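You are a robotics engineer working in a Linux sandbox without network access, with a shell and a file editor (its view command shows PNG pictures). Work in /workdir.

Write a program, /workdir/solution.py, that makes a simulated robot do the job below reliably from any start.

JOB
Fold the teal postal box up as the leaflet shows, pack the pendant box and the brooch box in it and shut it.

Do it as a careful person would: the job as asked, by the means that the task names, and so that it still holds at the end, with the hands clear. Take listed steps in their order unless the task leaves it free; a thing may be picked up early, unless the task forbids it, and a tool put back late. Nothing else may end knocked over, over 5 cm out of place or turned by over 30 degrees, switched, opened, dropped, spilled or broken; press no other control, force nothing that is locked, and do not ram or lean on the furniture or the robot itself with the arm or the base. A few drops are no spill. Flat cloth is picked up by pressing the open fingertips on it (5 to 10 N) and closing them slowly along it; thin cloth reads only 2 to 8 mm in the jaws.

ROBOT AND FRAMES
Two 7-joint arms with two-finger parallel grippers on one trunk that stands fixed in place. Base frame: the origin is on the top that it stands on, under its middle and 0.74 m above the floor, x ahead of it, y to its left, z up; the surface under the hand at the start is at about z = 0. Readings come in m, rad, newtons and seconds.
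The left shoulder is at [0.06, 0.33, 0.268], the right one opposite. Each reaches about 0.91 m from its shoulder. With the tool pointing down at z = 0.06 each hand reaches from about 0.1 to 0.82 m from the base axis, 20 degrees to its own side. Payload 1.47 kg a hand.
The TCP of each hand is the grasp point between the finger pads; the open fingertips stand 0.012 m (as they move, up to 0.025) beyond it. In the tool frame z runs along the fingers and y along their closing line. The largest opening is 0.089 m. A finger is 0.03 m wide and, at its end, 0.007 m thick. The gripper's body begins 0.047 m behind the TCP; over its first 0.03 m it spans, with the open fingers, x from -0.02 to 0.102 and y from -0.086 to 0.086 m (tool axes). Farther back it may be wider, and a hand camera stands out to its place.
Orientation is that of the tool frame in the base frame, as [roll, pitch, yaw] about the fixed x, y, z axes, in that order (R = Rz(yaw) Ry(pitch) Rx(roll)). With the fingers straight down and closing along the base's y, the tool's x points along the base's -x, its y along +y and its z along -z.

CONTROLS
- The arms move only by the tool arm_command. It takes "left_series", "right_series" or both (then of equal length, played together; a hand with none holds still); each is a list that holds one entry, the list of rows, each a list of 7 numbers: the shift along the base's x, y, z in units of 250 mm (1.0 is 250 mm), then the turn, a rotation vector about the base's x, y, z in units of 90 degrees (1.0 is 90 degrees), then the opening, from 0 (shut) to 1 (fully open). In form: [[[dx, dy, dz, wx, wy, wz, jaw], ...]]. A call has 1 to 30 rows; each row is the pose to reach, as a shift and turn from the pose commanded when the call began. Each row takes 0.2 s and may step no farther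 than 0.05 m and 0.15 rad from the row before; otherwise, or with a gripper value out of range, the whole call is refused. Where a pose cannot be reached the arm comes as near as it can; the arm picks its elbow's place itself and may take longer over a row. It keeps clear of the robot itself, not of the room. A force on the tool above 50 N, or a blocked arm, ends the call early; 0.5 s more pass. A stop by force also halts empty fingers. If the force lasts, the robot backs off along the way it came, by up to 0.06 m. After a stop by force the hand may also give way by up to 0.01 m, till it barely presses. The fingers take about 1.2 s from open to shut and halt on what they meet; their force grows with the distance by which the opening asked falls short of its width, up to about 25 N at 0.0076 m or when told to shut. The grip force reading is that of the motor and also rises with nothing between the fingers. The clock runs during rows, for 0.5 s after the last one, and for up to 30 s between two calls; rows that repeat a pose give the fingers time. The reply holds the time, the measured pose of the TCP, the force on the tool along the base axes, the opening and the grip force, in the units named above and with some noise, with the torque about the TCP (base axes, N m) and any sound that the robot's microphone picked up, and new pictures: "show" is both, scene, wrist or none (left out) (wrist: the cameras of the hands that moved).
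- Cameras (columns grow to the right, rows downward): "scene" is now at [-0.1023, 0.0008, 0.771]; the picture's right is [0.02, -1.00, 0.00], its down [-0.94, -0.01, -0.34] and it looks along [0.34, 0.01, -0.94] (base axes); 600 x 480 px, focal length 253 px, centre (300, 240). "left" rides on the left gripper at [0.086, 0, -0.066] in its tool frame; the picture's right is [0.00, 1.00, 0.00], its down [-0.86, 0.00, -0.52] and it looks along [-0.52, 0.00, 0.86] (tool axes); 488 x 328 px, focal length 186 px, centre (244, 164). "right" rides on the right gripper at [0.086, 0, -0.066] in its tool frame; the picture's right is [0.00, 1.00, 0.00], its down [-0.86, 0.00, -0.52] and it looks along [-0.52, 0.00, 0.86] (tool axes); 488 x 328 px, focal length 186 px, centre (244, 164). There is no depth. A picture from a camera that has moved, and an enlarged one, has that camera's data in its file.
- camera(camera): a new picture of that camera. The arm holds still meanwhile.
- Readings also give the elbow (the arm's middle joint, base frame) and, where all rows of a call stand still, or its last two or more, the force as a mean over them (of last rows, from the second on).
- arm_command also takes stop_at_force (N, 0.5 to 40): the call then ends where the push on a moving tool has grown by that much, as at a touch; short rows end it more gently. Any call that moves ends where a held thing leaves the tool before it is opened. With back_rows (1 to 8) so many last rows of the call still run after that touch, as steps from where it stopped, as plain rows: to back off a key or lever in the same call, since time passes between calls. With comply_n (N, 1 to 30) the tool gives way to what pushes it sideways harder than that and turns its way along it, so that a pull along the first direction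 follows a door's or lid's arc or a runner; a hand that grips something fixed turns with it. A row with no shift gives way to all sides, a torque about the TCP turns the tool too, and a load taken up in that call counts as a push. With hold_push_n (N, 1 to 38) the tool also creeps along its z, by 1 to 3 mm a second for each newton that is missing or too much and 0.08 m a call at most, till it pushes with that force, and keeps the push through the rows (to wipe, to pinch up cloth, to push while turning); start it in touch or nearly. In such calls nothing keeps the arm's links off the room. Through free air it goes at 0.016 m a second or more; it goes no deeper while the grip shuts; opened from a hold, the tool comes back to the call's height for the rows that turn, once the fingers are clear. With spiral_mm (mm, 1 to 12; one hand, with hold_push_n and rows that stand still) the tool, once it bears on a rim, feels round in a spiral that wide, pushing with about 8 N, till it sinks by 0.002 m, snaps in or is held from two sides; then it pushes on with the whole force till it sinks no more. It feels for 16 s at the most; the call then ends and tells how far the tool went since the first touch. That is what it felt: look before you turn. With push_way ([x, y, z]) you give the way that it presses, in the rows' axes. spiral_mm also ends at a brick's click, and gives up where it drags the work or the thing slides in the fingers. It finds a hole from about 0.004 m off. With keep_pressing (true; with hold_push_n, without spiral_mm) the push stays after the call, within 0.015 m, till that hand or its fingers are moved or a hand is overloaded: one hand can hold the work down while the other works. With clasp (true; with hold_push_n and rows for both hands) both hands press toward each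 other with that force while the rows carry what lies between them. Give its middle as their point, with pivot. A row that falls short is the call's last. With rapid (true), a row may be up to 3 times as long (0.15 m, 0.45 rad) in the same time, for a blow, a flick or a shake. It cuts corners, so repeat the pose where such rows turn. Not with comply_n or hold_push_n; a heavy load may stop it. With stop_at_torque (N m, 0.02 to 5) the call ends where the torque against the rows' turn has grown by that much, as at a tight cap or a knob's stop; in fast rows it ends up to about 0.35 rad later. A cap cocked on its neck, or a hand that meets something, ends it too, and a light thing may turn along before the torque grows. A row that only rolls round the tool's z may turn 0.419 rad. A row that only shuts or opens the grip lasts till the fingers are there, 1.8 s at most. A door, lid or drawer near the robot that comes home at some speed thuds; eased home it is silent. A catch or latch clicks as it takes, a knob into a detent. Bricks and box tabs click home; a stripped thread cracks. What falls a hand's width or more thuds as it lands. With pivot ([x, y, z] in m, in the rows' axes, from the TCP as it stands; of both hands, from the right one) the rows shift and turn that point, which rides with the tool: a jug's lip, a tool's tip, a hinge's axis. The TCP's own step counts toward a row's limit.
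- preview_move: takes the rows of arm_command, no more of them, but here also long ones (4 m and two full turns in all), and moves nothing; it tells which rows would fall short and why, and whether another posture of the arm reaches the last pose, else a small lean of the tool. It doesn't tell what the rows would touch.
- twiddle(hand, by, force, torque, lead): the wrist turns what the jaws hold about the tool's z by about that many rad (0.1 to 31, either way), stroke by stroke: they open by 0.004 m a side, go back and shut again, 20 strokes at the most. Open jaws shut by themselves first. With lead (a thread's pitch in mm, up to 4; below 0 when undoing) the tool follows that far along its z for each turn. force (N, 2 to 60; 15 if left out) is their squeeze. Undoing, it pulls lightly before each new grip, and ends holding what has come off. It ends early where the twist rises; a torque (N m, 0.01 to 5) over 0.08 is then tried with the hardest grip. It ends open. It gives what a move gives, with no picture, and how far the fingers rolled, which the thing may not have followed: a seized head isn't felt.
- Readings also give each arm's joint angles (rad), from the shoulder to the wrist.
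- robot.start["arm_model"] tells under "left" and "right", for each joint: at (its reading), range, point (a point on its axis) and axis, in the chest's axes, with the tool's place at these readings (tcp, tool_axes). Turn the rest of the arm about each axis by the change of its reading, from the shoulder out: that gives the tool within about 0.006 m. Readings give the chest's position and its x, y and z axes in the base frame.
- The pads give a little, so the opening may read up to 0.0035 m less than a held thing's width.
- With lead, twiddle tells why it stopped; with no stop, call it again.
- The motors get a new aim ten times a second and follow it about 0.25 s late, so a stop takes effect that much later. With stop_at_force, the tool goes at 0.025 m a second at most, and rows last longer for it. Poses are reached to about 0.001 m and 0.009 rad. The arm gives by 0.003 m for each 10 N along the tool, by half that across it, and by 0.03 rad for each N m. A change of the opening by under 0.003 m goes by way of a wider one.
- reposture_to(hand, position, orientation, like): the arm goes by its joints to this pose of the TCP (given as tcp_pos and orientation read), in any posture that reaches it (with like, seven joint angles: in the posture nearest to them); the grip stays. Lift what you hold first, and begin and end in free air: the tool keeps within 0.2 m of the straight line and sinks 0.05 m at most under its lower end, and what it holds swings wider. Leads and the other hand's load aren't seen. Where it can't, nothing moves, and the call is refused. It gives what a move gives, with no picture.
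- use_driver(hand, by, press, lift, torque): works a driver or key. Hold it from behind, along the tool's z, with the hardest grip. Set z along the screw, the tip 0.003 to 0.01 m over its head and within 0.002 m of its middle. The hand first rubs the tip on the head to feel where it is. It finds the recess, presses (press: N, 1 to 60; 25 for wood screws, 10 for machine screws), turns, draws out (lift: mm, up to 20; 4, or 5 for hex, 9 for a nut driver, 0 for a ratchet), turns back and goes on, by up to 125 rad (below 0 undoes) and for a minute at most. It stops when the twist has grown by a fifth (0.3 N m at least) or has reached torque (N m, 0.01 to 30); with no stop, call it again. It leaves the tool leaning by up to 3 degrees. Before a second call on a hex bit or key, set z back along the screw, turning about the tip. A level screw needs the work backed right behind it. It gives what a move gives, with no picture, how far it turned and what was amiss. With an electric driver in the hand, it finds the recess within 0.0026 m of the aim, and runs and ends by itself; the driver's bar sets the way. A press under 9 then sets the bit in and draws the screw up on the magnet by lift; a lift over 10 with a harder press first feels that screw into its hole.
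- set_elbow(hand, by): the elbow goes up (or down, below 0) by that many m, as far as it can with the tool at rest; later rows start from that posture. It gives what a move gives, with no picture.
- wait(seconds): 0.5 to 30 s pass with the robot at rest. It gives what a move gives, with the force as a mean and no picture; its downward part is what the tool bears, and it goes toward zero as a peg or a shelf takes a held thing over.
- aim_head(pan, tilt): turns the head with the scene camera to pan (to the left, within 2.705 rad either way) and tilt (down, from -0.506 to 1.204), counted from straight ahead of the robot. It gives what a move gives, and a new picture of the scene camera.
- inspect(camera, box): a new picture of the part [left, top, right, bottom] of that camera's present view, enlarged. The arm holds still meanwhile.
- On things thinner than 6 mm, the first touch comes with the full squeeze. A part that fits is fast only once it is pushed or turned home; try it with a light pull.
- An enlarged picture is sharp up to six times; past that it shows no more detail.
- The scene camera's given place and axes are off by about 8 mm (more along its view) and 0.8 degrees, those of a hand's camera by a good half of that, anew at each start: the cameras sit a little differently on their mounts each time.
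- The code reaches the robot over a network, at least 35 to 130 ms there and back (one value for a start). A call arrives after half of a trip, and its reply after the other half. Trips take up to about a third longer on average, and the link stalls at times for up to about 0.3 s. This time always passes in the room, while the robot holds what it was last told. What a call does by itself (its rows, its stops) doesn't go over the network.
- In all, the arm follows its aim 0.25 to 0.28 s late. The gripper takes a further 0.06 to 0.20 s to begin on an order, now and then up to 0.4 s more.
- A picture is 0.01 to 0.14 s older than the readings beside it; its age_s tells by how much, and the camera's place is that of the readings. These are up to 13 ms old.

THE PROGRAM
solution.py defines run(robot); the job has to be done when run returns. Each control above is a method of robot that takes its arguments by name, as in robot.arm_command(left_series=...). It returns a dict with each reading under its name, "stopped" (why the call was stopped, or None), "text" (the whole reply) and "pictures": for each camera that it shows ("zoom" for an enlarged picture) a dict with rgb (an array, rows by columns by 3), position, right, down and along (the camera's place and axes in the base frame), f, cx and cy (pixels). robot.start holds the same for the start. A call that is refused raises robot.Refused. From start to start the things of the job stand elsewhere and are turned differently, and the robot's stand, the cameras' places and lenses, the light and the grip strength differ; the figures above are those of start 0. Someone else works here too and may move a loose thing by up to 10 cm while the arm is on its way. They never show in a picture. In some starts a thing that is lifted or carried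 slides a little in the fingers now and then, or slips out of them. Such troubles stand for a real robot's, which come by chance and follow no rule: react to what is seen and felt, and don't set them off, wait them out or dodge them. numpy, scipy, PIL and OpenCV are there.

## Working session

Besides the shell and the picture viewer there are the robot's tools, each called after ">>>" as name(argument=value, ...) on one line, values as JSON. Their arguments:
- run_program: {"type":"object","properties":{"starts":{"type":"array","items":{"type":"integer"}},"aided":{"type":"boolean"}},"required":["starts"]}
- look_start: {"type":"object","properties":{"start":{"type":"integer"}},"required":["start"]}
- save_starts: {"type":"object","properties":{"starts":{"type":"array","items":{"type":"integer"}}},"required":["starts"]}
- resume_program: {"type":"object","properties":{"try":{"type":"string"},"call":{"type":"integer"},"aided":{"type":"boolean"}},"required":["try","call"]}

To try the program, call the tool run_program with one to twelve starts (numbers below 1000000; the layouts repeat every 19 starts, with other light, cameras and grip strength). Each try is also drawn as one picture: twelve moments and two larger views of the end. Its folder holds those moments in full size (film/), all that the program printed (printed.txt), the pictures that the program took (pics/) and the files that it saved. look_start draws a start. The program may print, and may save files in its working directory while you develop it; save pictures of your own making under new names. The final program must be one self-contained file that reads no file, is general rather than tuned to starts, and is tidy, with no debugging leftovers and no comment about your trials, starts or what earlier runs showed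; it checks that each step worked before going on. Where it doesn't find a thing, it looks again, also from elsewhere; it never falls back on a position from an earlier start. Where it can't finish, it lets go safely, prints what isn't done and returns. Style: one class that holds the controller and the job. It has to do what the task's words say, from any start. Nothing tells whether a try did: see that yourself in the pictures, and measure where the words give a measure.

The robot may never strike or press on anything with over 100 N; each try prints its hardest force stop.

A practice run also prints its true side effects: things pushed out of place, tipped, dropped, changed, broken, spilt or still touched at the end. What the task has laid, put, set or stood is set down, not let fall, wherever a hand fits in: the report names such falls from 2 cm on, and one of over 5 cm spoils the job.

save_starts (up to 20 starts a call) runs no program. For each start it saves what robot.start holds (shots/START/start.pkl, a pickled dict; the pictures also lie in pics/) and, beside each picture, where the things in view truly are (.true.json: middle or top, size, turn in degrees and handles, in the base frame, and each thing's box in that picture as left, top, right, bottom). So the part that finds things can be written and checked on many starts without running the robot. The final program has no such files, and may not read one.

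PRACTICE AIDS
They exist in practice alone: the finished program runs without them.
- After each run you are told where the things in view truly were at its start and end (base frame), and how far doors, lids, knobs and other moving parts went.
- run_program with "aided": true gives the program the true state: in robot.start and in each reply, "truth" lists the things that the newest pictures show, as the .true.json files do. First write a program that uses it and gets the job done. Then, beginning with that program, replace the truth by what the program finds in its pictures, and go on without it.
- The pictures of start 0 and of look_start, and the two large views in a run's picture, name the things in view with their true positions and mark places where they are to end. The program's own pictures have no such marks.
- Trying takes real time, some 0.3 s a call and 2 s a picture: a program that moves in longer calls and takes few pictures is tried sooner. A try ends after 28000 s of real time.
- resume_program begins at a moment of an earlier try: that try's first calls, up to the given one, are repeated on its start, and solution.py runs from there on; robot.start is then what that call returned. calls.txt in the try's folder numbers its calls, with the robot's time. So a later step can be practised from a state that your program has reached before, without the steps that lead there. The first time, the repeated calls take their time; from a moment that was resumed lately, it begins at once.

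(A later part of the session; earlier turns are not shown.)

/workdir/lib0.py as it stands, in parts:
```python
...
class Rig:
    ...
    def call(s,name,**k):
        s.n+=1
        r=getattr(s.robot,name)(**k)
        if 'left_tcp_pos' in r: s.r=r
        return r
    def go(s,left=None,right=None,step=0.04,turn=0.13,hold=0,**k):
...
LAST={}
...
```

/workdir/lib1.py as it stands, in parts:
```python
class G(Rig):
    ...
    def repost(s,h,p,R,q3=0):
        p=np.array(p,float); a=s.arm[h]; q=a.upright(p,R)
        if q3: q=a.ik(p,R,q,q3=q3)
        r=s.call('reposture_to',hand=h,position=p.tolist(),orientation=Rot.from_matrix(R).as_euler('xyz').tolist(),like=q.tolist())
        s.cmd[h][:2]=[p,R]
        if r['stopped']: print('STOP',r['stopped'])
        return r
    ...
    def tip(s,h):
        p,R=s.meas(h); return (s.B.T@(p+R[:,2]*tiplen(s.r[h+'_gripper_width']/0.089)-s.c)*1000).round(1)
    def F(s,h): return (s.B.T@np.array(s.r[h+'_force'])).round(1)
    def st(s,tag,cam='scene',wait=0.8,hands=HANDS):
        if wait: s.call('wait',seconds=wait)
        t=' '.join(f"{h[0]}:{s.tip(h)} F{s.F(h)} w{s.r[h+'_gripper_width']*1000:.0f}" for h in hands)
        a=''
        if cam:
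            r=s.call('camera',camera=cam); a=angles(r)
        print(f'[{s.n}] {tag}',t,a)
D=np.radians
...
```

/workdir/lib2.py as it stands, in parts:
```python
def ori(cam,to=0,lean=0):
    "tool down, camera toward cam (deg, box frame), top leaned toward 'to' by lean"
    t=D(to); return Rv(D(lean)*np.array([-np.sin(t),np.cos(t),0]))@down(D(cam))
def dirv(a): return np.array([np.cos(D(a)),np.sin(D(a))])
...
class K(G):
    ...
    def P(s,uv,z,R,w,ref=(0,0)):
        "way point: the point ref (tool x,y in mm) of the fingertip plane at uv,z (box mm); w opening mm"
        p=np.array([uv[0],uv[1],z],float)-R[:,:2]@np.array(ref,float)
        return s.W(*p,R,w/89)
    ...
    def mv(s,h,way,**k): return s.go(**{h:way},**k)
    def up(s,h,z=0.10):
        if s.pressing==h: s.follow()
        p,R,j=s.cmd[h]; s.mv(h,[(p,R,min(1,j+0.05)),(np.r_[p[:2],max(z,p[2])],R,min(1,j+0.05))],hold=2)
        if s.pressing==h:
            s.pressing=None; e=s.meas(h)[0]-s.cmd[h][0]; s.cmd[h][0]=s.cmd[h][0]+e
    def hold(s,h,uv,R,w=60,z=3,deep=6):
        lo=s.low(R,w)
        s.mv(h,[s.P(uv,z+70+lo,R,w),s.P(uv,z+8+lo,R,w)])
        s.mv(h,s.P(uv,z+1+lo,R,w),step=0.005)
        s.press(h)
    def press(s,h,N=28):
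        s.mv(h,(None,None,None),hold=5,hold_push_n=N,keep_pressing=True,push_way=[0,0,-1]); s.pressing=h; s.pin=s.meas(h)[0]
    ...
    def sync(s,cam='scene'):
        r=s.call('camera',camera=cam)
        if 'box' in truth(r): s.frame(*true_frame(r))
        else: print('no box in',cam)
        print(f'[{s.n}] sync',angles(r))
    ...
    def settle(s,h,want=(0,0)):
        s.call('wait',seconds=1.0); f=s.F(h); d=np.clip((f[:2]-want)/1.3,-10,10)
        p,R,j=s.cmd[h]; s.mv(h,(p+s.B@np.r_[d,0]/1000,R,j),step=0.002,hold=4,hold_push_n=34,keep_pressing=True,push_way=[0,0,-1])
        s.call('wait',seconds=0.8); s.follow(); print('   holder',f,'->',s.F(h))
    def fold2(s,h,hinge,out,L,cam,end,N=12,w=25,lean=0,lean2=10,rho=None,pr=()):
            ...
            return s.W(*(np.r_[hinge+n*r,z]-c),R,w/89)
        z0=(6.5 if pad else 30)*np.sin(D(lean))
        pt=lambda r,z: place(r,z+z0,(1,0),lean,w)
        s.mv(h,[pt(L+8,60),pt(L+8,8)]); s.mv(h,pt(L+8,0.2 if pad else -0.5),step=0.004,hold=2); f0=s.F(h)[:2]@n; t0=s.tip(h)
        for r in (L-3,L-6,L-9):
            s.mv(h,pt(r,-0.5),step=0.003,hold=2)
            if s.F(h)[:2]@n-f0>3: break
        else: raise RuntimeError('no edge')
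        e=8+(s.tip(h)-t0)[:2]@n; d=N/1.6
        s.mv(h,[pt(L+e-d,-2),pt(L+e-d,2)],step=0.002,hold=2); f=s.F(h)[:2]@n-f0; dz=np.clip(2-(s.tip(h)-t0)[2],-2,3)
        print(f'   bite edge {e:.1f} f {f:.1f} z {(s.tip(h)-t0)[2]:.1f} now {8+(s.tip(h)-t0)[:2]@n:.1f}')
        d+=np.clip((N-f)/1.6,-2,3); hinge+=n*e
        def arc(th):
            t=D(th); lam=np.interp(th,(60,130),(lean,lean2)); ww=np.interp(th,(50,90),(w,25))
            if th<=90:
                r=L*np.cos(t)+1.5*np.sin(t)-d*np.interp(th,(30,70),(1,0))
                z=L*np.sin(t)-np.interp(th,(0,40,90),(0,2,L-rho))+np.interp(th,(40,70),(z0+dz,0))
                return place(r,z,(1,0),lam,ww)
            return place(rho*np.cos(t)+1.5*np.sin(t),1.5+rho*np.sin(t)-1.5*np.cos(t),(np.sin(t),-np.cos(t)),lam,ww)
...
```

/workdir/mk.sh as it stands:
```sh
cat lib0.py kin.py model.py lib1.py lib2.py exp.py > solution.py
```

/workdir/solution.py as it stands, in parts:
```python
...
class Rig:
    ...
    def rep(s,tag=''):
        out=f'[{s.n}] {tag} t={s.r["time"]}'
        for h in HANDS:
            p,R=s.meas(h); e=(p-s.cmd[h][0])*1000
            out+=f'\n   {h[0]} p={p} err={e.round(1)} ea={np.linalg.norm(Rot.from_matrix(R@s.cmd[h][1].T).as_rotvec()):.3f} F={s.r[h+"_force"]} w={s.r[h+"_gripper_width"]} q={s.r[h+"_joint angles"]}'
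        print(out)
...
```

>>> resume_program(try="042_start18", call=203, aided=true)

```text
start 18: the program ran to its end; ended at 446 s after 37 calls; force stops 0; side effects: postal lid is still touched; picture: runs/043_start18/film.png
truly, at the start (base frame, m): teal postal box middle [0.188, -0.045, 0.002], turned 101.0 degrees; pendant box middle [0.24, -0.261, 0.009], turned -153.0 degrees; teal postal box inside top [0.186, -0.045, 0.003], turned 101.0 degrees; brooch box middle [0.301, 0.28, 0.009], turned 22.0 degrees; teal postal box left front ear middle [0.297, -0.135, 0.002], turned to -0.0 degrees (shut 90.0, open 0.0); teal postal box inner wall middle [0.324, -0.018, 0.002], turned to -0.0 degrees (shut 90.0, open 0.0); teal postal box right front ear middle [0.255, 0.079, 0.002], turned to -0.0 degrees (shut 90.0, open 0.0); teal postal box wall top middle [0.299, -0.023, 0.002], turned to -0.0 degrees (shut 90.0, open 0.0); teal postal box front wall middle [0.273, -0.028, 0.002], turned to -0.0 degrees (shut 90.0, open 0.0); teal postal box left side middle [0.209, -0.152, 0.002], turned to 0.0 degrees (shut 90.0, open 0.0); teal postal box right side middle [0.167, 0.062, 0.002], turned to 0.0 degrees (shut 90.0, open 0.0); teal postal box left back ear middle [0.125, -0.169, 0.002], turned to 0.0 degrees (shut 90.0, open 0.0); teal postal box back wall middle [0.103, -0.062, 0.002], turned to -0.0 degrees (shut 90.0, open 0.0); teal postal box right back ear middle [0.082, 0.045, 0.002], turned to 0.0 degrees (shut 90.0, open 0.0)
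truly, at the end (base frame, m): teal postal box middle [0.387, -0.25, 0.015], turned 19.0 degrees; pendant box middle [0.252, -0.345, 0.009], turned 161.0 degrees; teal postal box inside top [0.387, -0.248, 0.016], turned 19.0 degrees; teal postal box left lid wing middle [0.25, -0.145, 0.067], turned to 44.5 degrees (shut 90.0, open 0.0); teal postal box lid middle [0.337, -0.109, 0.056], turned to 13.3 degrees (shut 90.0, open 0.0); teal postal box right back ear middle [0.423, -0.168, 0.024], turned to 86.9 degrees (shut 90.0, open 0.0); teal postal box right lid wing middle [0.43, -0.076, 0.061], turned to 13.1 degrees (shut 90.0, open 0.0); teal postal box back wall middle [0.36, -0.172, 0.011], turned to 36.9 degrees (shut 90.0, open 0.0); teal postal box lid flap middle [0.323, -0.067, 0.11], turned to 61.5 degrees (shut 90.0, open 0.0); teal postal box left back ear middle [0.307, -0.209, 0.024], turned to 86.9 degrees (shut 90.0, open 0.0); teal postal box right side middle [0.468, -0.217, 0.037], turned to 88.8 degrees (shut 90.0, open 0.0); teal postal box wall top middle [0.404, -0.297, 0.073], turned to 81.2 degrees (shut 90.0, open 0.0); teal postal box left side middle [0.304, -0.275, 0.037], turned to 88.8 degrees (shut 90.0, open 0.0); teal postal box inner wall middle [0.404, -0.298, 0.051], turned to 97.8 degrees (shut 90.0, open 0.0); teal postal box right front ear middle [0.461, -0.282, 0.051], turned to 89.6 degrees (shut 90.0, open 0.0); teal postal box front wall middle [0.407, -0.305, 0.051], turned to 89.4 degrees (shut 90.0, open 0.0)
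truly, parts that move: teal postal box left front ear turns from 90 (shut) to 0 (open) degrees: -0 at the start, -0 to 89.6 on the way, 89.6 at the end; teal postal box inner wall turns from 90 (shut) to 0 (open) degrees: -0 at the start, -0 to 97.9 on the way, 97.8 at the end; teal postal box right front ear turns from 90 (shut) to 0 (open) degrees: -0 at the start, -0 to 89.6 on the way, 89.6 at the end; teal postal box wall top turns from 90 (shut) to 0 (open) degrees: -0 at the start, -0 to 81.2 on the way, 81.2 at the end; teal postal box front wall turns from 90 (shut) to 0 (open) degrees: -0 at the start, -0 to 90.6 on the way, 89.4 at the end; teal postal box left side turns from 90 (shut) to 0 (open) degrees: 0 at the start, 0 to 88.8 on the way, 88.8 at the end; teal postal box right side turns from 90 (shut) to 0 (open) degrees: 0 at the start, 0 to 88.8 on the way, 88.8 at the end; teal postal box left back ear turns from 90 (shut) to 0 (open) degrees: 0 at the start, 0 to 90.2 on the way, 86.9 at the end
[1] sync bw=13, fw=89, iw=98, lbe=87, lwing=45, ls=89, lf=64, rbe=86, rwing=13, rs=89, wt=81 | 306 -84 2 y0 t0
[5] holder l:[ -1.2 280.6  60.9] F[ 0.  -0.7 -0.3] w25 r:[  3.7 -67.4  45.6] F[-4.1 -2.9 13.6] w61 
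[10] 86 l:[-40.2  96.6 141.9] F[ 0.3  1.2 -0.3] w25 bw=77, lbe=88, lid=10, rbe=88 | 306 -84 2 y0 t0
[13] low l:[-39.3  88.9  87.2] F[0.2 2.6 0.3] w26 bw=81, lid=6 | 306 -84 2 y0 t0
[16] 38 l:[-39.9  50.9  84.3] F[-0.7  3.5 -0.1] w25 r:[  4.3 -68.4  45.1] F[-2.3 -4.7 14.2] w61 bw=91, lbe=90, lid=36, rbe=90 | 307 -83 3 y0 t1
STOP 17 stopped in row 4 (right hand): the held thing left the tool; the comma
     [0.1, 1.2, -0.2] [-0.7, -1.1, 6.1]
[22] sync bw=59, lbe=88, lid=17, rbe=87 | 313 -153 2 y3 t0
[25] B on l:[-41.2 121.9  82.5] F[1.3 0.3 1.5] w25 r:[105.1  20.7  85.7] F[-0.3 -0.4  0.9] w60 
[31] A on l:[-103.6   28.2   88.8] F[-0.7  0.9 -0.4] w60 r:[105.1  20.7  85.7] F[ 0.1 -0.2  0.5] w60 bw=37, lid=14, lf=62 | 386 -248 17 y24 t14
[31]  t=437.9
   l p=[ 0.2086 -0.1303  0.1097] err=[0.1 3.9 0.2] ea=0.040 F=[-0.7, 0.9, -0.4] w=0.0597 q=[-0.654, -0.785, 1.744, 2.086, 0.899, 1.103, 2.957]
   r p=[ 0.4173 -0.1269  0.1065] err=[ 1.6 -3.5 -3. ] ea=0.010 F=[0.1, -0.2, 0.5] w=0.0602 q=[-0.01, -0.002, 0.525, 2.428, 0.007, 0.716, -0.389]
[34] squeezed l:[-69.2  27.6  88.1] F[-0.2 -0.4  0.2] w60 r:[71.8 20.3 86.9] F[ 0.4 -0.4  0.2] w60  | 387 -250 16 y19 t13
[37] 60 l:[-70.3  16.7  81.3] F[-0.7 -0.1  0.4] w60 r:[71.5  6.2 76.3] F[ 0.   0.1 -0.5] w60  | 387 -250 15 y19 t12
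```

```bash
cd /workdir
python3 - <<'EOF'
s=open('lib2.py').read()
a=s.index("        e=8+(s.tip(h)-t0)[:2]@n; d=N/1.6"); b=s.index("        def arc(th):")
s=s[:a]+'''        e=8+(s.tip(h)-t0)[:2]@n; d=N/2.2; z=-1.5; log=''
        for i in range(5):
            s.mv(h,pt(L+e-d,z),step=0.002,hold=3); F=s.F(h); f=F[:2]@n-f0; up=(s.tip(h)-t0)[2]; log+=f' ({d:.1f} {z:.1f}: f{f:.1f} fz{F[2]:.1f} up{up:.1f})'
            if abs(f-N)<2 and up<0.6 and F[2]<5: break
            d+=np.clip((N-f)/2,-3,3); z+=-up-0.5 if up>0.4 else np.clip((F[2]-2)/4,0,3)
        print(f'   bite edge {e:.1f}',log); dz=z+0.5; hinge+=n*e
'''+s[b:]
open('lib2.py','w').write(s)
EOF
cat > exp.py <<'EOF'
def hinge(b): return np.array([64,1.5])+45.3*dirv(b)
def face(a,s,b=90): return hinge(b)+s*dirv(a+90)+1.5*dirv(a)
def run(robot):
    g=K(robot); g.sync('right')
    g.go(right=g.P((40,-100),200,ori(-45),45),left=g.P((-60,181),130,ori(90),45))
    g.mv('right',[g.P((120,0),200,ori(0),45),g.P((130,181),130,ori(0),25)])
    g.repost('left',*g.P((-50,172),110,ori(180),36)[:2]); g.sync('right')
    g.hold('left',(-40,172),ori(180,180,12),w=60); g.settle('left',(-6,0))
    g.fold2('right',(82,181),0,36.5,0,100,lean2=0,N=15)
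    g.up('left'); g.sync('right')
    g.go(right=g.P((50,172),110,ori(0),60),left=g.P((-140,181),110,ori(180),25))
    g.hold('right',(40,172),ori(0,0,12)); g.settle('right',(6,0))
    g.fold2('left',(-82,181),180,36.5,180,100,lean2=0,N=15)
    g.up('right'); g.sync('left')
    g.go(right=g.P((60,0),150,ori(0),60),left=g.P((-40,240),150,ori(180),25))
    g.repost('left',*g.P((0,286),130,ori(90),25)[:2]); g.mv('right',g.P((0,100),150,ori(-90),60))
    h,o='left','right'; w=25
    g.hold(o,(0,145),ori(-90,-90,18)); g.settle(o,(0,-6))
    g.fold2(h,(0,227),90,37,90,130,lean2=15,N=16)
    g.up(o,0.15); g.sync(h)
    R=ori(-90,270,25)
    g.mv(o,[g.P((0,-68),120,R,60),g.P((0,-68),56,R,60)]); g.mv(o,g.P((0,-68),50,R,60),step=0.003); g.press(o,15); g.st('holder',None)
    def pt(v,z,lean=0,u=-40): return g.P((u,v),z,ori(90,90,lean),25,(-15,0))
    def edge(b,dep,d=0,lean=0):
        c=hinge(b)+119.2*dirv(b)+1.5*dirv(b-90); return pt(c[0]-d+dep*np.tan(D(lean)),c[1]-dep,lean)
    g.mv(h,[pt(240,80),pt(240,8)])
    g.mv(h,[edge(14,32,2),edge(20,28,2),edge(30,24,2),edge(40,20)],step=0.008)
    g.mv(h,[edge(50,18),edge(60,16),edge(70,16,0,5),edge(78,18,0,10),edge(86,20,0,15)],step=0.012)
    g.mv(h,[pt(80,120,20),pt(76,90,20),pt(*face(0,42),20),pt(*face(20,45),20),pt(*face(38,48),20),pt(*face(53,50),20)],step=0.01); g.call('wait',seconds=12); g.st('53',o,hands=(h,))
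    g.mv(h,[pt(*face(41,78,81),15),pt(*face(41,66,81),15)],step=0.006); g.st('41',o,hands=(h,))
    g.up(o,0.075); g.mv(o,[g.P((20,-130),110,ori(-90),60),g.P((140,-90),130,ori(0),60)]); g.sync(o)
EOF
sh mk.sh
```

```text
(no output)
```

>>> resume_program(try="035_start18", call=148, aided=true)

```text
start 18: the program ran to its end; ended at 440 s after 77 calls; force stops 0; side effects: postal lid is still touched; picture: runs/044_start18/film.png
truly, at the start (base frame, m): teal postal box middle [0.188, -0.045, 0.002], turned 101.0 degrees; pendant box middle [0.24, -0.261, 0.009], turned -153.0 degrees; teal postal box inside top [0.186, -0.045, 0.003], turned 101.0 degrees; brooch box middle [0.301, 0.28, 0.009], turned 22.0 degrees; teal postal box left front ear middle [0.297, -0.135, 0.002], turned to -0.0 degrees (shut 90.0, open 0.0); teal postal box inner wall middle [0.324, -0.018, 0.002], turned to -0.0 degrees (shut 90.0, open 0.0); teal postal box right front ear middle [0.255, 0.079, 0.002], turned to -0.0 degrees (shut 90.0, open 0.0); teal postal box wall top middle [0.299, -0.023, 0.002], turned to -0.0 degrees (shut 90.0, open 0.0); teal postal box front wall middle [0.273, -0.028, 0.002], turned to -0.0 degrees (shut 90.0, open 0.0); teal postal box left side middle [0.209, -0.152, 0.002], turned to 0.0 degrees (shut 90.0, open 0.0); teal postal box right side middle [0.167, 0.062, 0.002], turned to 0.0 degrees (shut 90.0, open 0.0); teal postal box left back ear middle [0.125, -0.169, 0.002], turned to 0.0 degrees (shut 90.0, open 0.0); teal postal box back wall middle [0.103, -0.062, 0.002], turned to -0.0 degrees (shut 90.0, open 0.0); teal postal box right back ear middle [0.082, 0.045, 0.002], turned to 0.0 degrees (shut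 90.0, open 0.0)
truly, at the end (base frame, m): teal postal box middle [0.307, -0.089, 0.002], turned 2.0 degrees; pendant box middle [0.24, -0.261, 0.009], turned -153.0 degrees; teal postal box inside top [0.307, -0.088, 0.003], turned 2.0 degrees; brooch box middle [0.301, 0.28, 0.009], turned 22.0 degrees; teal postal box lid middle [0.306, -0.055, 0.095], turned to 40.4 degrees (shut 90.0, open 0.0); teal postal box left lid wing middle [0.212, -0.068, 0.091], turned to 42.3 degrees (shut 90.0, open 0.0); teal postal box lid flap middle [0.308, -0.106, 0.141], turned to 63.6 degrees (shut 90.0, open 0.0); teal postal box left back ear middle [0.244, -0.03, 0.024], turned to 89.1 degrees (shut 90.0, open 0.0); teal postal box back wall middle [0.305, -0.023, 0.024], turned to 84.5 degrees (shut 90.0, open 0.0); teal postal box left side middle [0.22, -0.092, 0.024], turned to 88.8 degrees (shut 90.0, open 0.0); teal postal box right lid wing middle [0.401, -0.063, 0.091], turned to 42.2 degrees (shut 90.0, open 0.0); teal postal box right back ear middle [0.367, -0.027, 0.024], turned to 89.1 degrees (shut 90.0, open 0.0); teal postal box wall top middle [0.309, -0.15, 0.047], turned to 81.4 degrees (shut 90.0, open 0.0); teal postal box inner wall middle [0.309, -0.147, 0.025], turned to 97.6 degrees (shut 90.0, open 0.0); teal postal box front wall middle [0.309, -0.154, 0.024], turned to 89.4 degrees (shut 90.0, open 0.0); teal postal box right side middle [0.394, -0.087, 0.024], turned to 88.8 degrees (shut 90.0, open 0.0)
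truly, parts that move: teal postal box left front ear turns from 90 (shut) to 0 (open) degrees: -0 at the start, -0 to 89.6 on the way, 89.6 at the end; teal postal box inner wall turns from 90 (shut) to 0 (open) degrees: -0 at the start, -0 to 97.9 on the way, 97.6 at the end; teal postal box right front ear turns from 90 (shut) to 0 (open) degrees: -0 at the start, -0 to -0 on the way, -0 at the end; teal postal box wall top turns from 90 (shut) to 0 (open) degrees: -0 at the start, -0 to 81.4 on the way, 81.4 at the end; teal postal box front wall turns from 90 (shut) to 0 (open) degrees: -0 at the start, -0 to 90.6 on the way, 89.4 at the end; teal postal box left side turns from 90 (shut) to 0 (open) degrees: 0 at the start, 0 to 88.8 on the way, 88.8 at the end; teal postal box right side turns from 90 (shut) to 0 (open) degrees: 0 at the start, 0 to 88.8 on the way, 88.8 at the end; teal postal box left back ear turns from 90 (shut) to 0 (open) degrees: 0 at the start, 0 to 90.7 on the way, 89.1 at the end
[1] sync bw=15, iw=98, lbe=87, lfe=90, ls=89, rbe=86, rs=89, wt=81 | 305 -83 2 y0 t0
[5] sync  | 305 -83 2 y0 t0
   holder [-4.4  4.8 27. ] -> [-9.4  2.7 33.6]
   bite edge -0.1  (6.8 -1.5: f5.8 fz-0.1 up1.1) (9.8 -3.1: f10.9 fz0.9 up0.7) (11.9 -4.3: f14.2 fz0.1 up0.4)
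[23] sync rwing=46 | 306 -83 2 y0 t0
   holder [-7.6 -8.2 28. ] -> [ 2.3 -5.  35.1]
   bite edge -0.1  (6.8 -1.5: f24.5 fz7.6 up0.2) (3.8 -0.1: f14.8 fz3.2 up0.0)
[40] sync fw=89, lwing=47 | 306 -83 2 y0 t0
   holder [ -5.1 -10.2  26. ] -> [-3.9 -5.2 33.7]
   bite edge 1.1  (7.3 -1.5: f21.8 fz10.2 up0.1) (4.4 0.5: f12.4 fz1.6 up0.1) (6.2 0.5: f17.8 fz3.8 up0.2)
[60] sync lf=64 | 306 -84 2 y0 t0
[64] holder l:[ -1.4 280.1  60.7] F[-0.2 -0.6  0.7] w25 r:[  1.9 -67.9  45.1] F[-3.5 -3.  14.6] w60 
[71] 53 l:[-39.8  39.7  73.1] F[-0.6  2.1  0.5] w25 bw=91, lbe=91, lwing=42, lid=52, rbe=91, rwing=42 | 307 -83 2 y0 t0
[74] 41 l:[-39.8  43.4  92.9] F[-0.4  0.3  1.4] w25 bw=86, lbe=89, lid=42, rbe=89 | 307 -83 2 y0 t0
[77] sync bw=84, lid=40 | 307 -89 2 y2 t0
```

```bash
cd /workdir; cp exp.py exp_lid.py
cat > exp.py <<'EOF'
def hinge(b): return np.array([64,1.5])+45.3*dirv(b)
def face(a,s,b=90): return hinge(b)+s*dirv(a+90)+1.5*dirv(a)
def run(robot):
    g=K(robot); g.sync('right')
    h,o='left','right'
    def pt(v,z,lean=0,u=-40): return g.P((u,v),z,ori(90,90,lean),25,(-15,0))
    def V(su,a,s,u2,dz=0,b=83,psi=48,w=60):
        c=face(a,s,b); return g.P((su*(u2-w*np.sin(D(psi))),c[0]),c[1]+dz,ori(90-su*(90-psi)),w,(-15,-su*w/2))
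    g.mv(o,[V(1,38,60,150,30),V(1,38,60,118,12)]); g.mv(o,V(1,40,60,118),step=0.005); g.st('B on',o)
    g.mv(h,[pt(45,110,10),pt(50,130,0,-120)]); g.sync(o); g.repost(h,*V(-1,38,60,150,30)[:2]); g.mv(h,V(-1,38,60,118,12),hold=2); g.mv(h,V(-1,40,60,118),step=0.005); g.st('A on',h); g.rep()
    def both(L,**k): g.go(left=[V(-1,*x) for x in L],right=[V(1,*x) for x in L],**k)
    both([(40,58,100),(40,54,82.5)],step=0.005,hold=1); g.st('squeezed',o)
    both([(46,52,82.5,0,86),(53,52,82.5,0,90),(61,54,82.5,0,90)],step=0.004,hold=1); g.st('61',o)
    def Fl(a,v2,w,dz=0,u=50,b=89):
        H=hinge(b)+1.5*dirv(a); v=v2+w; return g.P((u,v),H[1]+(H[0]-v)/np.tan(D(a))+dz,ori(0),w,(0,-w/2))
    g.mv(o,[V(1,61,54,100,5,90),V(1,61,54,100,45,90),Fl(61,-85,70,35,75),Fl(61,-85,70,25,55)]); g.mv(o,Fl(61,-85,70,0,55),step=0.005); g.st('B flap',h)
    g.mv(h,[V(-1,61,54,100,5,90),V(-1,61,54,150,30,90)]); g.st('A off',h)
    g.mv(o,[Fl(62,-65,62,0,55),Fl(64,-47,56,0,55)],step=0.005); g.st('flap in',h)
    g.mv(o,[Fl(68,-48.5,56,0,55),Fl(72,-50.5,56,0,55),Fl(77,-53.5,56,0,55)],step=0.003,hold=1); g.st('77',h)
    g.mv(o,[Fl(80,-70,56,0,55),Fl(83,-85,56,0,55)],step=0.003,hold=1); g.st('83',h)
    for a in (87,91,88,84,78):
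        g.mv(o,Fl(a,-88,56,0,55,90),step=0.002,hold=1); g.st(str(a),h,hands=(o,))
    g.up(o,0.14); g.call('wait',seconds=30); g.st('end','scene',hands=())
EOF
sh mk.sh; python3 -c "
from solution import *
print(ori(0)[:,1])"
```

```text
[ 0. -1.  0.]
```

>>> resume_program(try="044_start18", call=225, aided=true)

```text
start 18: the program ran to its end; ended at 541 s after 55 calls; force stops 0; side effects: none; picture: runs/045_start18/film.png
truly, at the start (base frame, m): teal postal box middle [0.188, -0.045, 0.002], turned 101.0 degrees; pendant box middle [0.24, -0.261, 0.009], turned -153.0 degrees; teal postal box inside top [0.186, -0.045, 0.003], turned 101.0 degrees; brooch box middle [0.301, 0.28, 0.009], turned 22.0 degrees; teal postal box left front ear middle [0.297, -0.135, 0.002], turned to -0.0 degrees (shut 90.0, open 0.0); teal postal box inner wall middle [0.324, -0.018, 0.002], turned to -0.0 degrees (shut 90.0, open 0.0); teal postal box right front ear middle [0.255, 0.079, 0.002], turned to -0.0 degrees (shut 90.0, open 0.0); teal postal box wall top middle [0.299, -0.023, 0.002], turned to -0.0 degrees (shut 90.0, open 0.0); teal postal box front wall middle [0.273, -0.028, 0.002], turned to -0.0 degrees (shut 90.0, open 0.0); teal postal box left side middle [0.209, -0.152, 0.002], turned to 0.0 degrees (shut 90.0, open 0.0); teal postal box right side middle [0.167, 0.062, 0.002], turned to 0.0 degrees (shut 90.0, open 0.0); teal postal box left back ear middle [0.125, -0.169, 0.002], turned to 0.0 degrees (shut 90.0, open 0.0); teal postal box back wall middle [0.103, -0.062, 0.002], turned to -0.0 degrees (shut 90.0, open 0.0); teal postal box right back ear middle [0.082, 0.045, 0.002], turned to 0.0 degrees (shut 90.0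, open 0.0)
truly, at the end (base frame, m): teal postal box middle [0.448, -0.232, 0.002], turned 81.0 degrees; pendant box middle [0.256, -0.336, 0.009], turned 170.0 degrees; teal postal box inside top [0.447, -0.232, 0.003], turned 81.0 degrees; brooch box middle [0.301, 0.28, 0.009], turned 22.0 degrees; teal postal box lid flap middle [0.309, -0.211, 0.15], turned to 63.0 degrees (shut 90.0, open 0.0); teal postal box lid middle [0.324, -0.213, 0.083], turned to 24.4 degrees (shut 90.0, open 0.0); teal postal box right lid wing middle [0.346, -0.12, 0.09], turned to 34.6 degrees (shut 90.0, open 0.0); teal postal box back wall middle [0.368, -0.22, 0.016], turned to 39.2 degrees (shut 90.0, open 0.0); teal postal box right back ear middle [0.396, -0.162, 0.024], turned to 86.7 degrees (shut 90.0, open 0.0); teal postal box left lid wing middle [0.32, -0.307, 0.091], turned to 45.7 degrees (shut 90.0, open 0.0); teal postal box left back ear middle [0.378, -0.284, 0.025], turned to 86.7 degrees (shut 90.0, open 0.0); teal postal box wall top middle [0.509, -0.242, 0.047], turned to 81.4 degrees (shut 90.0, open 0.0); teal postal box right side middle [0.461, -0.146, 0.024], turned to 88.8 degrees (shut 90.0, open 0.0); teal postal box left side middle [0.435, -0.318, 0.024], turned to 88.8 degrees (shut 90.0, open 0.0); teal postal box inner wall middle [0.505, -0.241, 0.025], turned to 97.6 degrees (shut 90.0, open 0.0); teal postal box front wall middle [0.512, -0.242, 0.024], turned to 89.4 degrees (shut 90.0, open 0.0)
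truly, parts that move: teal postal box left front ear turns from 90 (shut) to 0 (open) degrees: -0 at the start, -0 to 90.8 on the way, 89.6 at the end; teal postal box inner wall turns from 90 (shut) to 0 (open) degrees: -0 at the start, -0 to 97.9 on the way, 97.6 at the end; teal postal box right front ear turns from 90 (shut) to 0 (open) degrees: -0 at the start, -0 to -0 on the way, -0 at the end; teal postal box wall top turns from 90 (shut) to 0 (open) degrees: -0 at the start, -0 to 81.4 on the way, 81.4 at the end; teal postal box front wall turns from 90 (shut) to 0 (open) degrees: -0 at the start, -0 to 90.6 on the way, 89.4 at the end; teal postal box left side turns from 90 (shut) to 0 (open) degrees: 0 at the start, 0 to 88.8 on the way, 88.8 at the end; teal postal box right side turns from 90 (shut) to 0 (open) degrees: 0 at the start, 0 to 88.8 on the way, 88.8 at the end; teal postal box left back ear turns from 90 (shut) to 0 (open) degrees: 0 at the start, 0 to 90.1 on the way, 86.7 at the end
[1] sync bw=59, fw=89, iw=98, lbe=88, lwing=44, ls=89, lid=29, lf=63, rbe=87, rwing=38, rs=89, wt=81 | 315 -142 2 y7 t0
[5] B on l:[-36.1 107.3  93. ] F[-0.4  1.   0.7] w24 r:[105.3  21.6  93.6] F[ 1.3 -0.9  2.3] w60 bw=56, lf=86 | 300 -147 2 y10 t0
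[7] sync bw=50, lfe=90, lid=28, lf=64, rwing=35 | 323 -188 2 y26 t0
[12] A on l:[-106.6   22.8   94.1] F[0.2 0.  2.4] w60 r:[119.3  30.8  92.6] F[ 0.3 -0.8  0.1] w60 bw=52, lid=32 | 355 -216 2 y54 t0
[12]  t=457.1
   l p=[ 0.2175 -0.2144  0.1149] err=[-0.6 -0.7  0.7] ea=0.001 F=[0.2, 0.1, 2.4] w=0.0598 q=[1.25, 0.442, 0.045, 1.789, -0.026, 0.911, -2.217]
   r p=[ 0.417  -0.1082  0.1133] err=[-0.1 -1.9 -0.9] ea=0.006 F=[0.6, -0.6, 0.1] w=0.0605 q=[0.009, 0.012, 0.546, 2.389, -0.002, 0.74, -0.401]
[15] squeezed l:[-87.4  24.2  89.5] F[-22.2  -9.2   0.5] w63 r:[77.3 28.7 94.2] F[21.5  9.6  1.9] w59 bw=45, lwing=46 | 380 -216 4 y64 t2
STOP 16 stopped in row 8 (left hand): the held thing left the tool; the comman
     [-0.3, 0.6, -0.2] [0.0, 0.1, 0.8]
[20] 61 l:[-70.2   8.1  74. ] F[-0.3  0.   0.4] w60 r:[70.2  8.8 74.6] F[ 0.  -0.7 -0.3] w60 bw=39, lid=24 | 448 -232 2 y81 t0
[24] B flap l:[-70.4   8.   73.9] F[-0.2  0.3  0.2] w60 r:[ 54.3 -50.1  92.5] F[-0.9 -0.5  0.2] w70  | 448 -232 2 y81 t0
[27] A off l:[-131.9    9.1  101.8] F[-0.2  0.3  0.7] w60 r:[ 54.2 -50.2  92.5] F[-0.  -0.1  0. ] w70  | 448 -232 2 y81 t0
[30] flap in l:[-131.9    9.2  101.8] F[-0.3 -0.3 -0.1] w60 r:[ 53.9 -19.3  75.5] F[ 0.2  0.2 -0.3] w56  | 448 -232 2 y81 t0
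[33] 77 l:[-131.9    9.2  101.8] F[ 0.1 -0.2 -0.1] w60 r:[ 53.9 -24.9  63.2] F[-1.3  0.4  0.1] w56  | 448 -232 2 y81 t0
[36] 83 l:[-131.9    9.1  101.8] F[ 0.3 -0.  -0.1] w60 r:[ 53.9 -57.4  60.4] F[ 0.9 -0.4 -0.2] w56  | 448 -232 2 y81 t0
[39] 87 r:[ 53.8 -59.4  53.3] F[ 0.1  0.4 -1. ] w56  | 448 -232 2 y81 t0
[42] 91 r:[ 54.1 -59.5  46.5] F[ 0.3 -0.5  0. ] w56  | 448 -232 2 y81 t0
[45] 88 r:[ 54.2 -59.1  51.5] F[-0.4 -1.3 -0.4] w56  | 448 -232 2 y81 t0
[48] 84 r:[ 54.5 -59.5  58.3] F[ 0.1  0.5 -0.4] w56  | 448 -232 2 y81 t0
[51] 78 r:[ 54.4 -59.6  68.3] F[-0.7 -0.5 -0.5] w56  | 448 -232 2 y81 t0
[55] end   | 448 -232 2 y81 t0
```

```bash
cd /workdir
cat > exp.py <<'EOF'
def hinge(b): return np.array([64,1.5])+45.3*dirv(b)
def face(a,s,b=90): return hinge(b)+s*dirv(a+90)+1.5*dirv(a)
def run(robot):
    g=K(robot); g.sync('left')
    g.go(right=g.P((60,0),150,ori(0),60),left=g.P((-40,240),150,ori(180),25))
    g.repost('left',*g.P((0,286),130,ori(90),25)[:2]); g.mv('right',g.P((0,100),150,ori(-90),60))
    h,o='left','right'; w=25
    g.hold(o,(0,145),ori(-90,-90,18)); g.settle(o,(0,-6))
    g.fold2(h,(0,227),90,37,90,100,lean2=0,N=16)
    g.up(o,0.15); g.sync(h)
    if min(LAST['left lid wing'],LAST['right lid wing'])<85 or LAST['lid flap']<35: return
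    R=ori(-90,270,25)
    g.mv(o,[g.P((10,-70),120,R,50),g.P((10,-70),56,R,50)]); g.mv(o,g.P((10,-70),49,R,50),step=0.003); g.press(o,15); g.st('holder',None)
    def pt(v,z,lean=0,u=-20): return g.P((u,v),z,ori(90,90,lean),25,(-15,0))
    def edge(b,dep,d=0,lean=0):
        c=hinge(b)+119.2*dirv(b)+1.5*dirv(b-90); return pt(c[0]-d+dep*np.tan(D(lean)),c[1]-dep,lean)
    g.mv(h,[pt(240,80),pt(240,8)])
    g.mv(h,[edge(14,32,2),edge(20,28,2),edge(30,24,2),edge(40,20)],step=0.008)
    g.mv(h,[edge(50,18),edge(60,16),edge(70,16,0,5),edge(78,18,0,10),edge(86,20,0,15)],step=0.012)
    g.mv(h,[pt(80,120,20),pt(76,90,20),pt(*face(0,42),20),pt(*face(20,45),20),pt(*face(38,50),20),pt(*face(50,62),20),pt(*face(55,65),20)],step=0.01); g.st('55',o)
    g.up(o,0.05); g.mv(o,[g.P((10,-115),85,ori(-90,270,15),50)]); g.mv(h,pt(*face(62,70),20),step=0.005); g.sync(o)
    def fl(T,ph,dep,gap=0,b=90,lean=8):
        t=hinge(b)+117.7*dirv(T)+37*dirv(T+ph)+1.5*dirv(T+ph-90); z=max(51,t[1]-dep)
        return g.P((10,t[0]-gap+(t[1]-z)*np.tan(D(lean))),z,ori(-90,270,lean),50,(-15,0))
    g.mv(o,[fl(152,45,10,10),fl(152,45,10),fl(152,55,14),fl(152,65,17),fl(152,75,19),fl(152,88,19),fl(152,102,19)],step=0.004,hold=1); g.st('flap',o)
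    for a in (68,73,77):
        g.mv(h,pt(*face(a,72,87),20),step=0.003,hold=1); g.st(str(a),o)
    p,R,j=g.cmd[o]; g.mv(o,[(p+g.B@[0,-0.015,0],R,j),g.P((10,-170),60,ori(-90,270,25),50)],step=0.01); g.st('free',o)
    def lid(a,r,lean,b=90):
        c=hinge(b)+r*dirv(a+90)+dirv(a)*(1.5+15*abs(np.cos(D(a+lean))))
        return g.P((-20,c[0]),c[1],ori(90,90,lean),w)
    g.mv(h,[lid(78,75,20),lid(80,95,15)],step=0.004)
    for a in (85,89,93,91,88,84):
        g.mv(h,lid(a,97,15),step=0.002,hold=2); g.st(str(a),o,hands=(h,))
    g.up(h,0.14); g.st('off',o,hands=())
    for i in range(3): g.call('wait',seconds=30); LAST.clear(); g.st('end',o,hands=())
EOF
sh mk.sh
```

```text
(no output)
```

>>> resume_program(try="039_start18", call=185, aided=true)

```text
start 18: the program crashed; ended at 409 s after 27 calls; force stops 1, the hardest at 50 N; side effects: postal roll is still touched; postal flap is still touched; picture: runs/046_start18/film.png
truly, at the start (base frame, m): teal postal box middle [0.188, -0.045, 0.002], turned 101.0 degrees; pendant box middle [0.24, -0.261, 0.009], turned -153.0 degrees; teal postal box inside top [0.186, -0.045, 0.003], turned 101.0 degrees; brooch box middle [0.301, 0.28, 0.009], turned 22.0 degrees; teal postal box left front ear middle [0.297, -0.135, 0.002], turned to -0.0 degrees (shut 90.0, open 0.0); teal postal box inner wall middle [0.324, -0.018, 0.002], turned to -0.0 degrees (shut 90.0, open 0.0); teal postal box right front ear middle [0.255, 0.079, 0.002], turned to -0.0 degrees (shut 90.0, open 0.0); teal postal box wall top middle [0.299, -0.023, 0.002], turned to -0.0 degrees (shut 90.0, open 0.0); teal postal box front wall middle [0.273, -0.028, 0.002], turned to -0.0 degrees (shut 90.0, open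 0.0); teal postal box left side middle [0.209, -0.152, 0.002], turned to 0.0 degrees (shut 90.0, open 0.0); teal postal box right side middle [0.167, 0.062, 0.002], turned to 0.0 degrees (shut 90.0, open 0.0); teal postal box left back ear middle [0.125, -0.169, 0.002], turned to 0.0 degrees (shut 90.0, open 0.0); teal postal box back wall middle [0.103, -0.062, 0.002], turned to -0.0 degrees (shut 90.0, open 0.0); teal postal box right back ear middle [0.082, 0.045, 0.002], turned to 0.0 degrees (shut 90.0, open 0.0)
truly, at the end (base frame, m): teal postal box middle [0.306, -0.083, 0.002], turned 1.0 degrees; pendant box middle [0.24, -0.261, 0.009], turned -153.0 degrees; teal postal box inside top [0.306, -0.081, 0.003], turned 1.0 degrees; brooch box middle [0.301, 0.28, 0.009], turned 22.0 degrees; teal postal box wall top middle [0.307, -0.144, 0.047], turned to 81.3 degrees (shut 90.0, open 0.0); teal postal box lid flap middle [0.303, 0.159, 0.013], turned to 36.0 degrees (shut 90.0, open 0.0); teal postal box front wall middle [0.307, -0.147, 0.024], turned to 89.4 degrees (shut 90.0, open 0.0); teal postal box inner wall middle [0.307, -0.14, 0.025], turned to 97.7 degrees (shut 90.0, open 0.0); teal postal box lid middle [0.304, 0.085, 0.004], turned to -4.5 degrees (shut 90.0, open 0.0); teal postal box left lid wing middle [0.222, 0.087, 0.02], turned to 90.5 degrees (shut 90.0, open 0.0); teal postal box right side middle [0.393, -0.082, 0.024], turned to 88.8 degrees (shut 90.0, open 0.0); teal postal box right lid wing middle [0.386, 0.089, 0.02], turned to 90.4 degrees (shut 90.0, open 0.0); teal postal box left side middle [0.219, -0.084, 0.024], turned to 88.8 degrees (shut 90.0, open 0.0); teal postal box right back ear middle [0.367, -0.02,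 0.024], turned to 86.5 degrees (shut 90.0, open 0.0); teal postal box left back ear middle [0.244, -0.022, 0.024], turned to 86.6 degrees (shut 90.0, open 0.0); teal postal box back wall middle [0.305, 0.004, 0.003], turned to 3.7 degrees (shut 90.0, open 0.0)
truly, parts that move: teal postal box left front ear turns from 90 (shut) to 0 (open) degrees: -0 at the start, -0 to 89.6 on the way, 89.6 at the end; teal postal box inner wall turns from 90 (shut) to 0 (open) degrees: -0 at the start, -0 to 97.9 on the way, 97.7 at the end; teal postal box right front ear turns from 90 (shut) to 0 (open) degrees: -0 at the start, -0 to -0 on the way, -0 at the end; teal postal box wall top turns from 90 (shut) to 0 (open) degrees: -0 at the start, -0 to 81.3 on the way, 81.3 at the end; teal postal box front wall turns from 90 (shut) to 0 (open) degrees: -0 at the start, -0 to 89.4 on the way, 89.4 at the end; teal postal box left side turns from 90 (shut) to 0 (open) degrees: 0 at the start, 0 to 88.8 on the way, 88.8 at the end; teal postal box right side turns from 90 (shut) to 0 (open) degrees: 0 at the start, 0 to 88.8 on the way, 88.8 at the end; teal postal box left back ear turns from 90 (shut) to 0 (open) degrees: 0 at the start, 0 to 86.7 on the way, 86.6 at the end
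[1] sync bw=14, fw=89, iw=98, lbe=87, lwing=91, ls=89, rbe=86, rwing=90, rs=89, wt=81 | 305 -83 2 y0 t0
   holder [-4.1 -8.8 29. ] -> [-3.6 -6.7 34.8]
   bite edge 0.1  (7.3 -1.5: f21.8 fz11.6 up0.1) (4.4 0.9: f12.8 fz2.7 up0.1) (6.0 1.1: f15.2 fz0.3 up0.1)
[21] sync lf=49 | 305 -84 2 y0 t0
[25] holder l:[ -2.1 278.5  61.6] F[ 0.  -0.3  0.9] w25 r:[ 13.5 -70.8  44.2] F[-2.9 -2.1 14.2] w50 
STOP 26 stopped in row 3 (left hand): the force on the tool passed its limit a
     [0.7, 0.1, 0.0] [0.1, 0.6, 0.5]
Traceback (most recent call last):
  File "solution.py", line 361, in run
    g.mv(h,[pt(240,80),pt(240,8)])
    ~~~~^^^^^^^^^^^^^^^^^^^^^^^^^^
  File "solution.py", line 188, in mv
    def mv(s,h,way,**k): return s.go(**{h:way},**k)
                                ~~~~^^^^^^^^^^^^^^^
  File "solution.py", line 65, in go
    if 'held thing' not in r['stopped'] or again>3: raise RuntimeError(r['stopped'])
                                                    ^^^^^^^^^^^^^^^^^^^^^^^^^^^^^^^^
RuntimeError: stopped in row 3 (left hand): the force on the tool passed its limit at 50 N (the readings are from after the stop); the commanded pose is now the measured one
```

```bash
cd /workdir; python3 - <<'EOF'
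s=open('exp.py').read()
a=s.index("    g.go(right=g.P((60,0),150"); b=s.index("    if min(LAST")
s=s[:a]+"    h,o='left','right'; w=25\n"+s[b:]
s=s.replace("[pt(240,80),pt(240,8)]","[pt(272,60),pt(268,27)]").replace("edge(14,32,2),edge(20,28,2),edge(30,24,2),edge(40,20)","edge(14,14,2),edge(20,16,2),edge(30,18,2),edge(40,20)")
open('exp.py','w').write(s)
EOF
sh mk.sh
```

```text
(no output)
```

>>> resume_program(try="046_start18", call=206, aided=true)

```text
start 18: the program ran to its end; ended at 566 s after 63 calls; force stops 0; side effects: postal lid is still touched; picture: runs/047_start18/film.png
truly, at the start (base frame, m): teal postal box middle [0.188, -0.045, 0.002], turned 101.0 degrees; pendant box middle [0.24, -0.261, 0.009], turned -153.0 degrees; teal postal box inside top [0.186, -0.045, 0.003], turned 101.0 degrees; brooch box middle [0.301, 0.28, 0.009], turned 22.0 degrees; teal postal box left front ear middle [0.297, -0.135, 0.002], turned to -0.0 degrees (shut 90.0, open 0.0); teal postal box inner wall middle [0.324, -0.018, 0.002], turned to -0.0 degrees (shut 90.0, open 0.0); teal postal box right front ear middle [0.255, 0.079, 0.002], turned to -0.0 degrees (shut 90.0, open 0.0); teal postal box wall top middle [0.299, -0.023, 0.002], turned to -0.0 degrees (shut 90.0, open 0.0); teal postal box front wall middle [0.273, -0.028, 0.002], turned to -0.0 degrees (shut 90.0, open 0.0); teal postal box left side middle [0.209, -0.152, 0.002], turned to 0.0 degrees (shut 90.0, open 0.0); teal postal box right side middle [0.167, 0.062, 0.002], turned to 0.0 degrees (shut 90.0, open 0.0); teal postal box left back ear middle [0.125, -0.169, 0.002], turned to 0.0 degrees (shut 90.0, open 0.0); teal postal box back wall middle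 [0.103, -0.062, 0.002], turned to -0.0 degrees (shut 90.0, open 0.0); teal postal box right back ear middle [0.082, 0.045, 0.002], turned to 0.0 degrees (shut 90.0, open 0.0)
truly, at the end (base frame, m): teal postal box middle [0.311, -0.167, 0.002], turned 0.0 degrees; pendant box middle [0.238, -0.28, 0.009], turned -155.0 degrees; teal postal box inside top [0.311, -0.165, 0.003], turned 0.0 degrees; brooch box middle [0.301, 0.28, 0.009], turned 22.0 degrees; teal postal box lid middle [0.31, -0.123, 0.092], turned to 55.9 degrees (shut 90.0, open 0.0); teal postal box wall top middle [0.311, -0.228, 0.047], turned to 88.5 degrees (shut 90.0, open 0.0); teal postal box lid flap middle [0.311, -0.175, 0.135], turned to 66.1 degrees (shut 90.0, open 0.0); teal postal box front wall middle [0.311, -0.231, 0.024], turned to 89.3 degrees (shut 90.0, open 0.0); teal postal box inner wall middle [0.311, -0.224, 0.025], turned to 90.6 degrees (shut 90.0, open 0.0); teal postal box left lid wing middle [0.229, -0.138, 0.084], turned to 90.2 degrees (shut 90.0, open 0.0); teal postal box right lid wing middle [0.393, -0.138, 0.084], turned to 90.1 degrees (shut 90.0, open 0.0); teal postal box back wall middle [0.31, -0.095, 0.023], turned to 70.4 degrees (shut 90.0, open 0.0); teal postal box left back ear middle [0.249, -0.106, 0.024], turned to 88.0 degrees (shut 90.0, open 0.0); teal postal box left side middle [0.224, -0.167, 0.024], turned to 89.1 degrees (shut 90.0, open 0.0); teal postal box right back ear middle [0.372, -0.105, 0.024], turned to 88.0 degrees (shut 90.0, open 0.0); teal postal box right side middle [0.397, -0.167, 0.024], turned to 89.1 degrees (shut 90.0, open 0.0)
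truly, parts that move: teal postal box left front ear turns from 90 (shut) to 0 (open) degrees: -0 at the start, -0 to -0 on the way, -0 at the end; teal postal box inner wall turns from 90 (shut) to 0 (open) degrees: -0 at the start, -0 to 97.9 on the way, 90.6 at the end; teal postal box right front ear turns from 90 (shut) to 0 (open) degrees: -0 at the start, -0 to -0 on the way, -0 at the end; teal postal box wall top turns from 90 (shut) to 0 (open) degrees: -0 at the start, -0 to 88.5 on the way, 88.5 at the end; teal postal box front wall turns from 90 (shut) to 0 (open) degrees: -0 at the start, -0 to 90.6 on the way, 89.3 at the end; teal postal box left side turns from 90 (shut) to 0 (open) degrees: 0 at the start, 0 to 89.1 on the way, 89.1 at the end; teal postal box right side turns from 90 (shut) to 0 (open) degrees: 0 at the start, 0 to 89.1 on the way, 89.1 at the end; teal postal box left back ear turns from 90 (shut) to 0 (open) degrees: 0 at the start, 0 to 90.9 on the way, 88 at the end
[1] sync bw=13, iw=98, lbe=87, lwing=91, ls=89, lf=47, rbe=86, rwing=90, rs=89, wt=81 | 305 -84 2 y0 t0
[5] holder l:[ -1.7 278.4  61.9] F[ 0.1 -0.1 -0.1] w25 r:[ 13.  -70.7  44.1] F[-2.4 -1.4 14.9] w50 
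[11] 55 l:[-20.5  26.2  80.7] F[0.3 0.6 1.4] w25 r:[ 14.  -70.7  43.7] F[-1.2 -2.1 16.1] w50 bw=91, fw=91, lbe=90, lid=54, rbe=90 | 306 -83 2 y0 t0
STOP 13 stopped in row 2 (right hand): the held thing left the tool; the comma
     [-0.3, 0.1, 0.5] [-0.1, 0.9, 0.6]
[17] sync lid=58 | 307 -93 2 y0 t0
[20] flap l:[-20.5  27.3  77.5] F[-1.2  6.3  7.4] w26 r:[  8.6 -67.5  47.8] F[ 0.4 -7.1 -0.4] w49 lid=55, lf=86 | 308 -93 2 y0 t0
[23] 68 l:[-18.6  16.7  70.8] F[0.9 5.6 5.2] w24 r:[  9.1 -66.7  48.6] F[ 0.4 -5.4  1.2] w50 iw=96, lid=63, lf=108, wt=82 | 309 -97 2 y0 t0
[26] 73 l:[-19.   13.2  65. ] F[0.1 4.6 4.9] w25 r:[  9.1 -66.3  48.7] F[ 0.1 -5.   0.5] w50 lid=69, lf=113 | 309 -97 2 y0 t0
[29] 77 l:[-18.7  12.   62.6] F[-0.5  6.5  9.8] w25 r:[  9.1 -66.3  48.7] F[ 0.6 -4.5  0.6] w50 lid=72, lf=115 | 309 -98 2 y0 t0
[32] free l:[-19.   10.2  61.1] F[0.5 1.1 4.5] w25 r:[   8.1 -170.7   60. ] F[ 0.  -0.3 -0.4] w50 lid=76, lf=98 | 309 -99 2 y0 t0
[36] 85 l:[-18.7 -34.2  66.4] F[-1.7  5.2 14.2] w25 bw=88, lid=75, lf=92 | 309 -136 2 y1 t0
[39] 89 l:[-18.4 -36.6  66.4] F[-4.6  6.8 21.1] w26 bw=91, iw=95, lid=72, lf=96, wt=84 | 309 -136 2 y1 t0
[42] 93 l:[-17.3 -39.   65.9] F[-3.6  7.6 30.6] w26 iw=91, wt=88 | 310 -138 1 y1 t0
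[45] 91 l:[-17.3 -39.   65.9] F[-3.1  4.5 25.2] w26  | 310 -138 1 y1 t0
[48] 88 l:[-17.8 -36.3  65.5] F[-0.9  3.9 17.6] w25 bw=87, lid=76, lf=90 | 310 -139 2 y1 t0
[51] 84 l:[-18.  -35.   65.7] F[2.  0.5 8.4] w25 lid=78, lf=89 | 310 -139 2 y1 t0
[54] off  bw=70, lbe=88, lid=56, lf=66, rbe=88 | 311 -167 2 y0 t0
[57] end  bw=70, fw=89, iw=91, lbe=88, lwing=90, ls=89, lid=56, lf=66, rbe=88, rwing=90, rs=89, wt=88 | 311 -167 2 y0 t0
[60] end  bw=70, fw=89, iw=91, lbe=88, lwing=90, ls=89, lid=56, lf=66, rbe=88, rwing=90, rs=89, wt=88 | 311 -167 2 y0 t0
[63] end  bw=70, fw=89, iw=91, lbe=88, lwing=90, ls=89, lid=56, lf=66, rbe=88, rwing=90, rs=89, wt=88 | 311 -167 2 y0 t0
```

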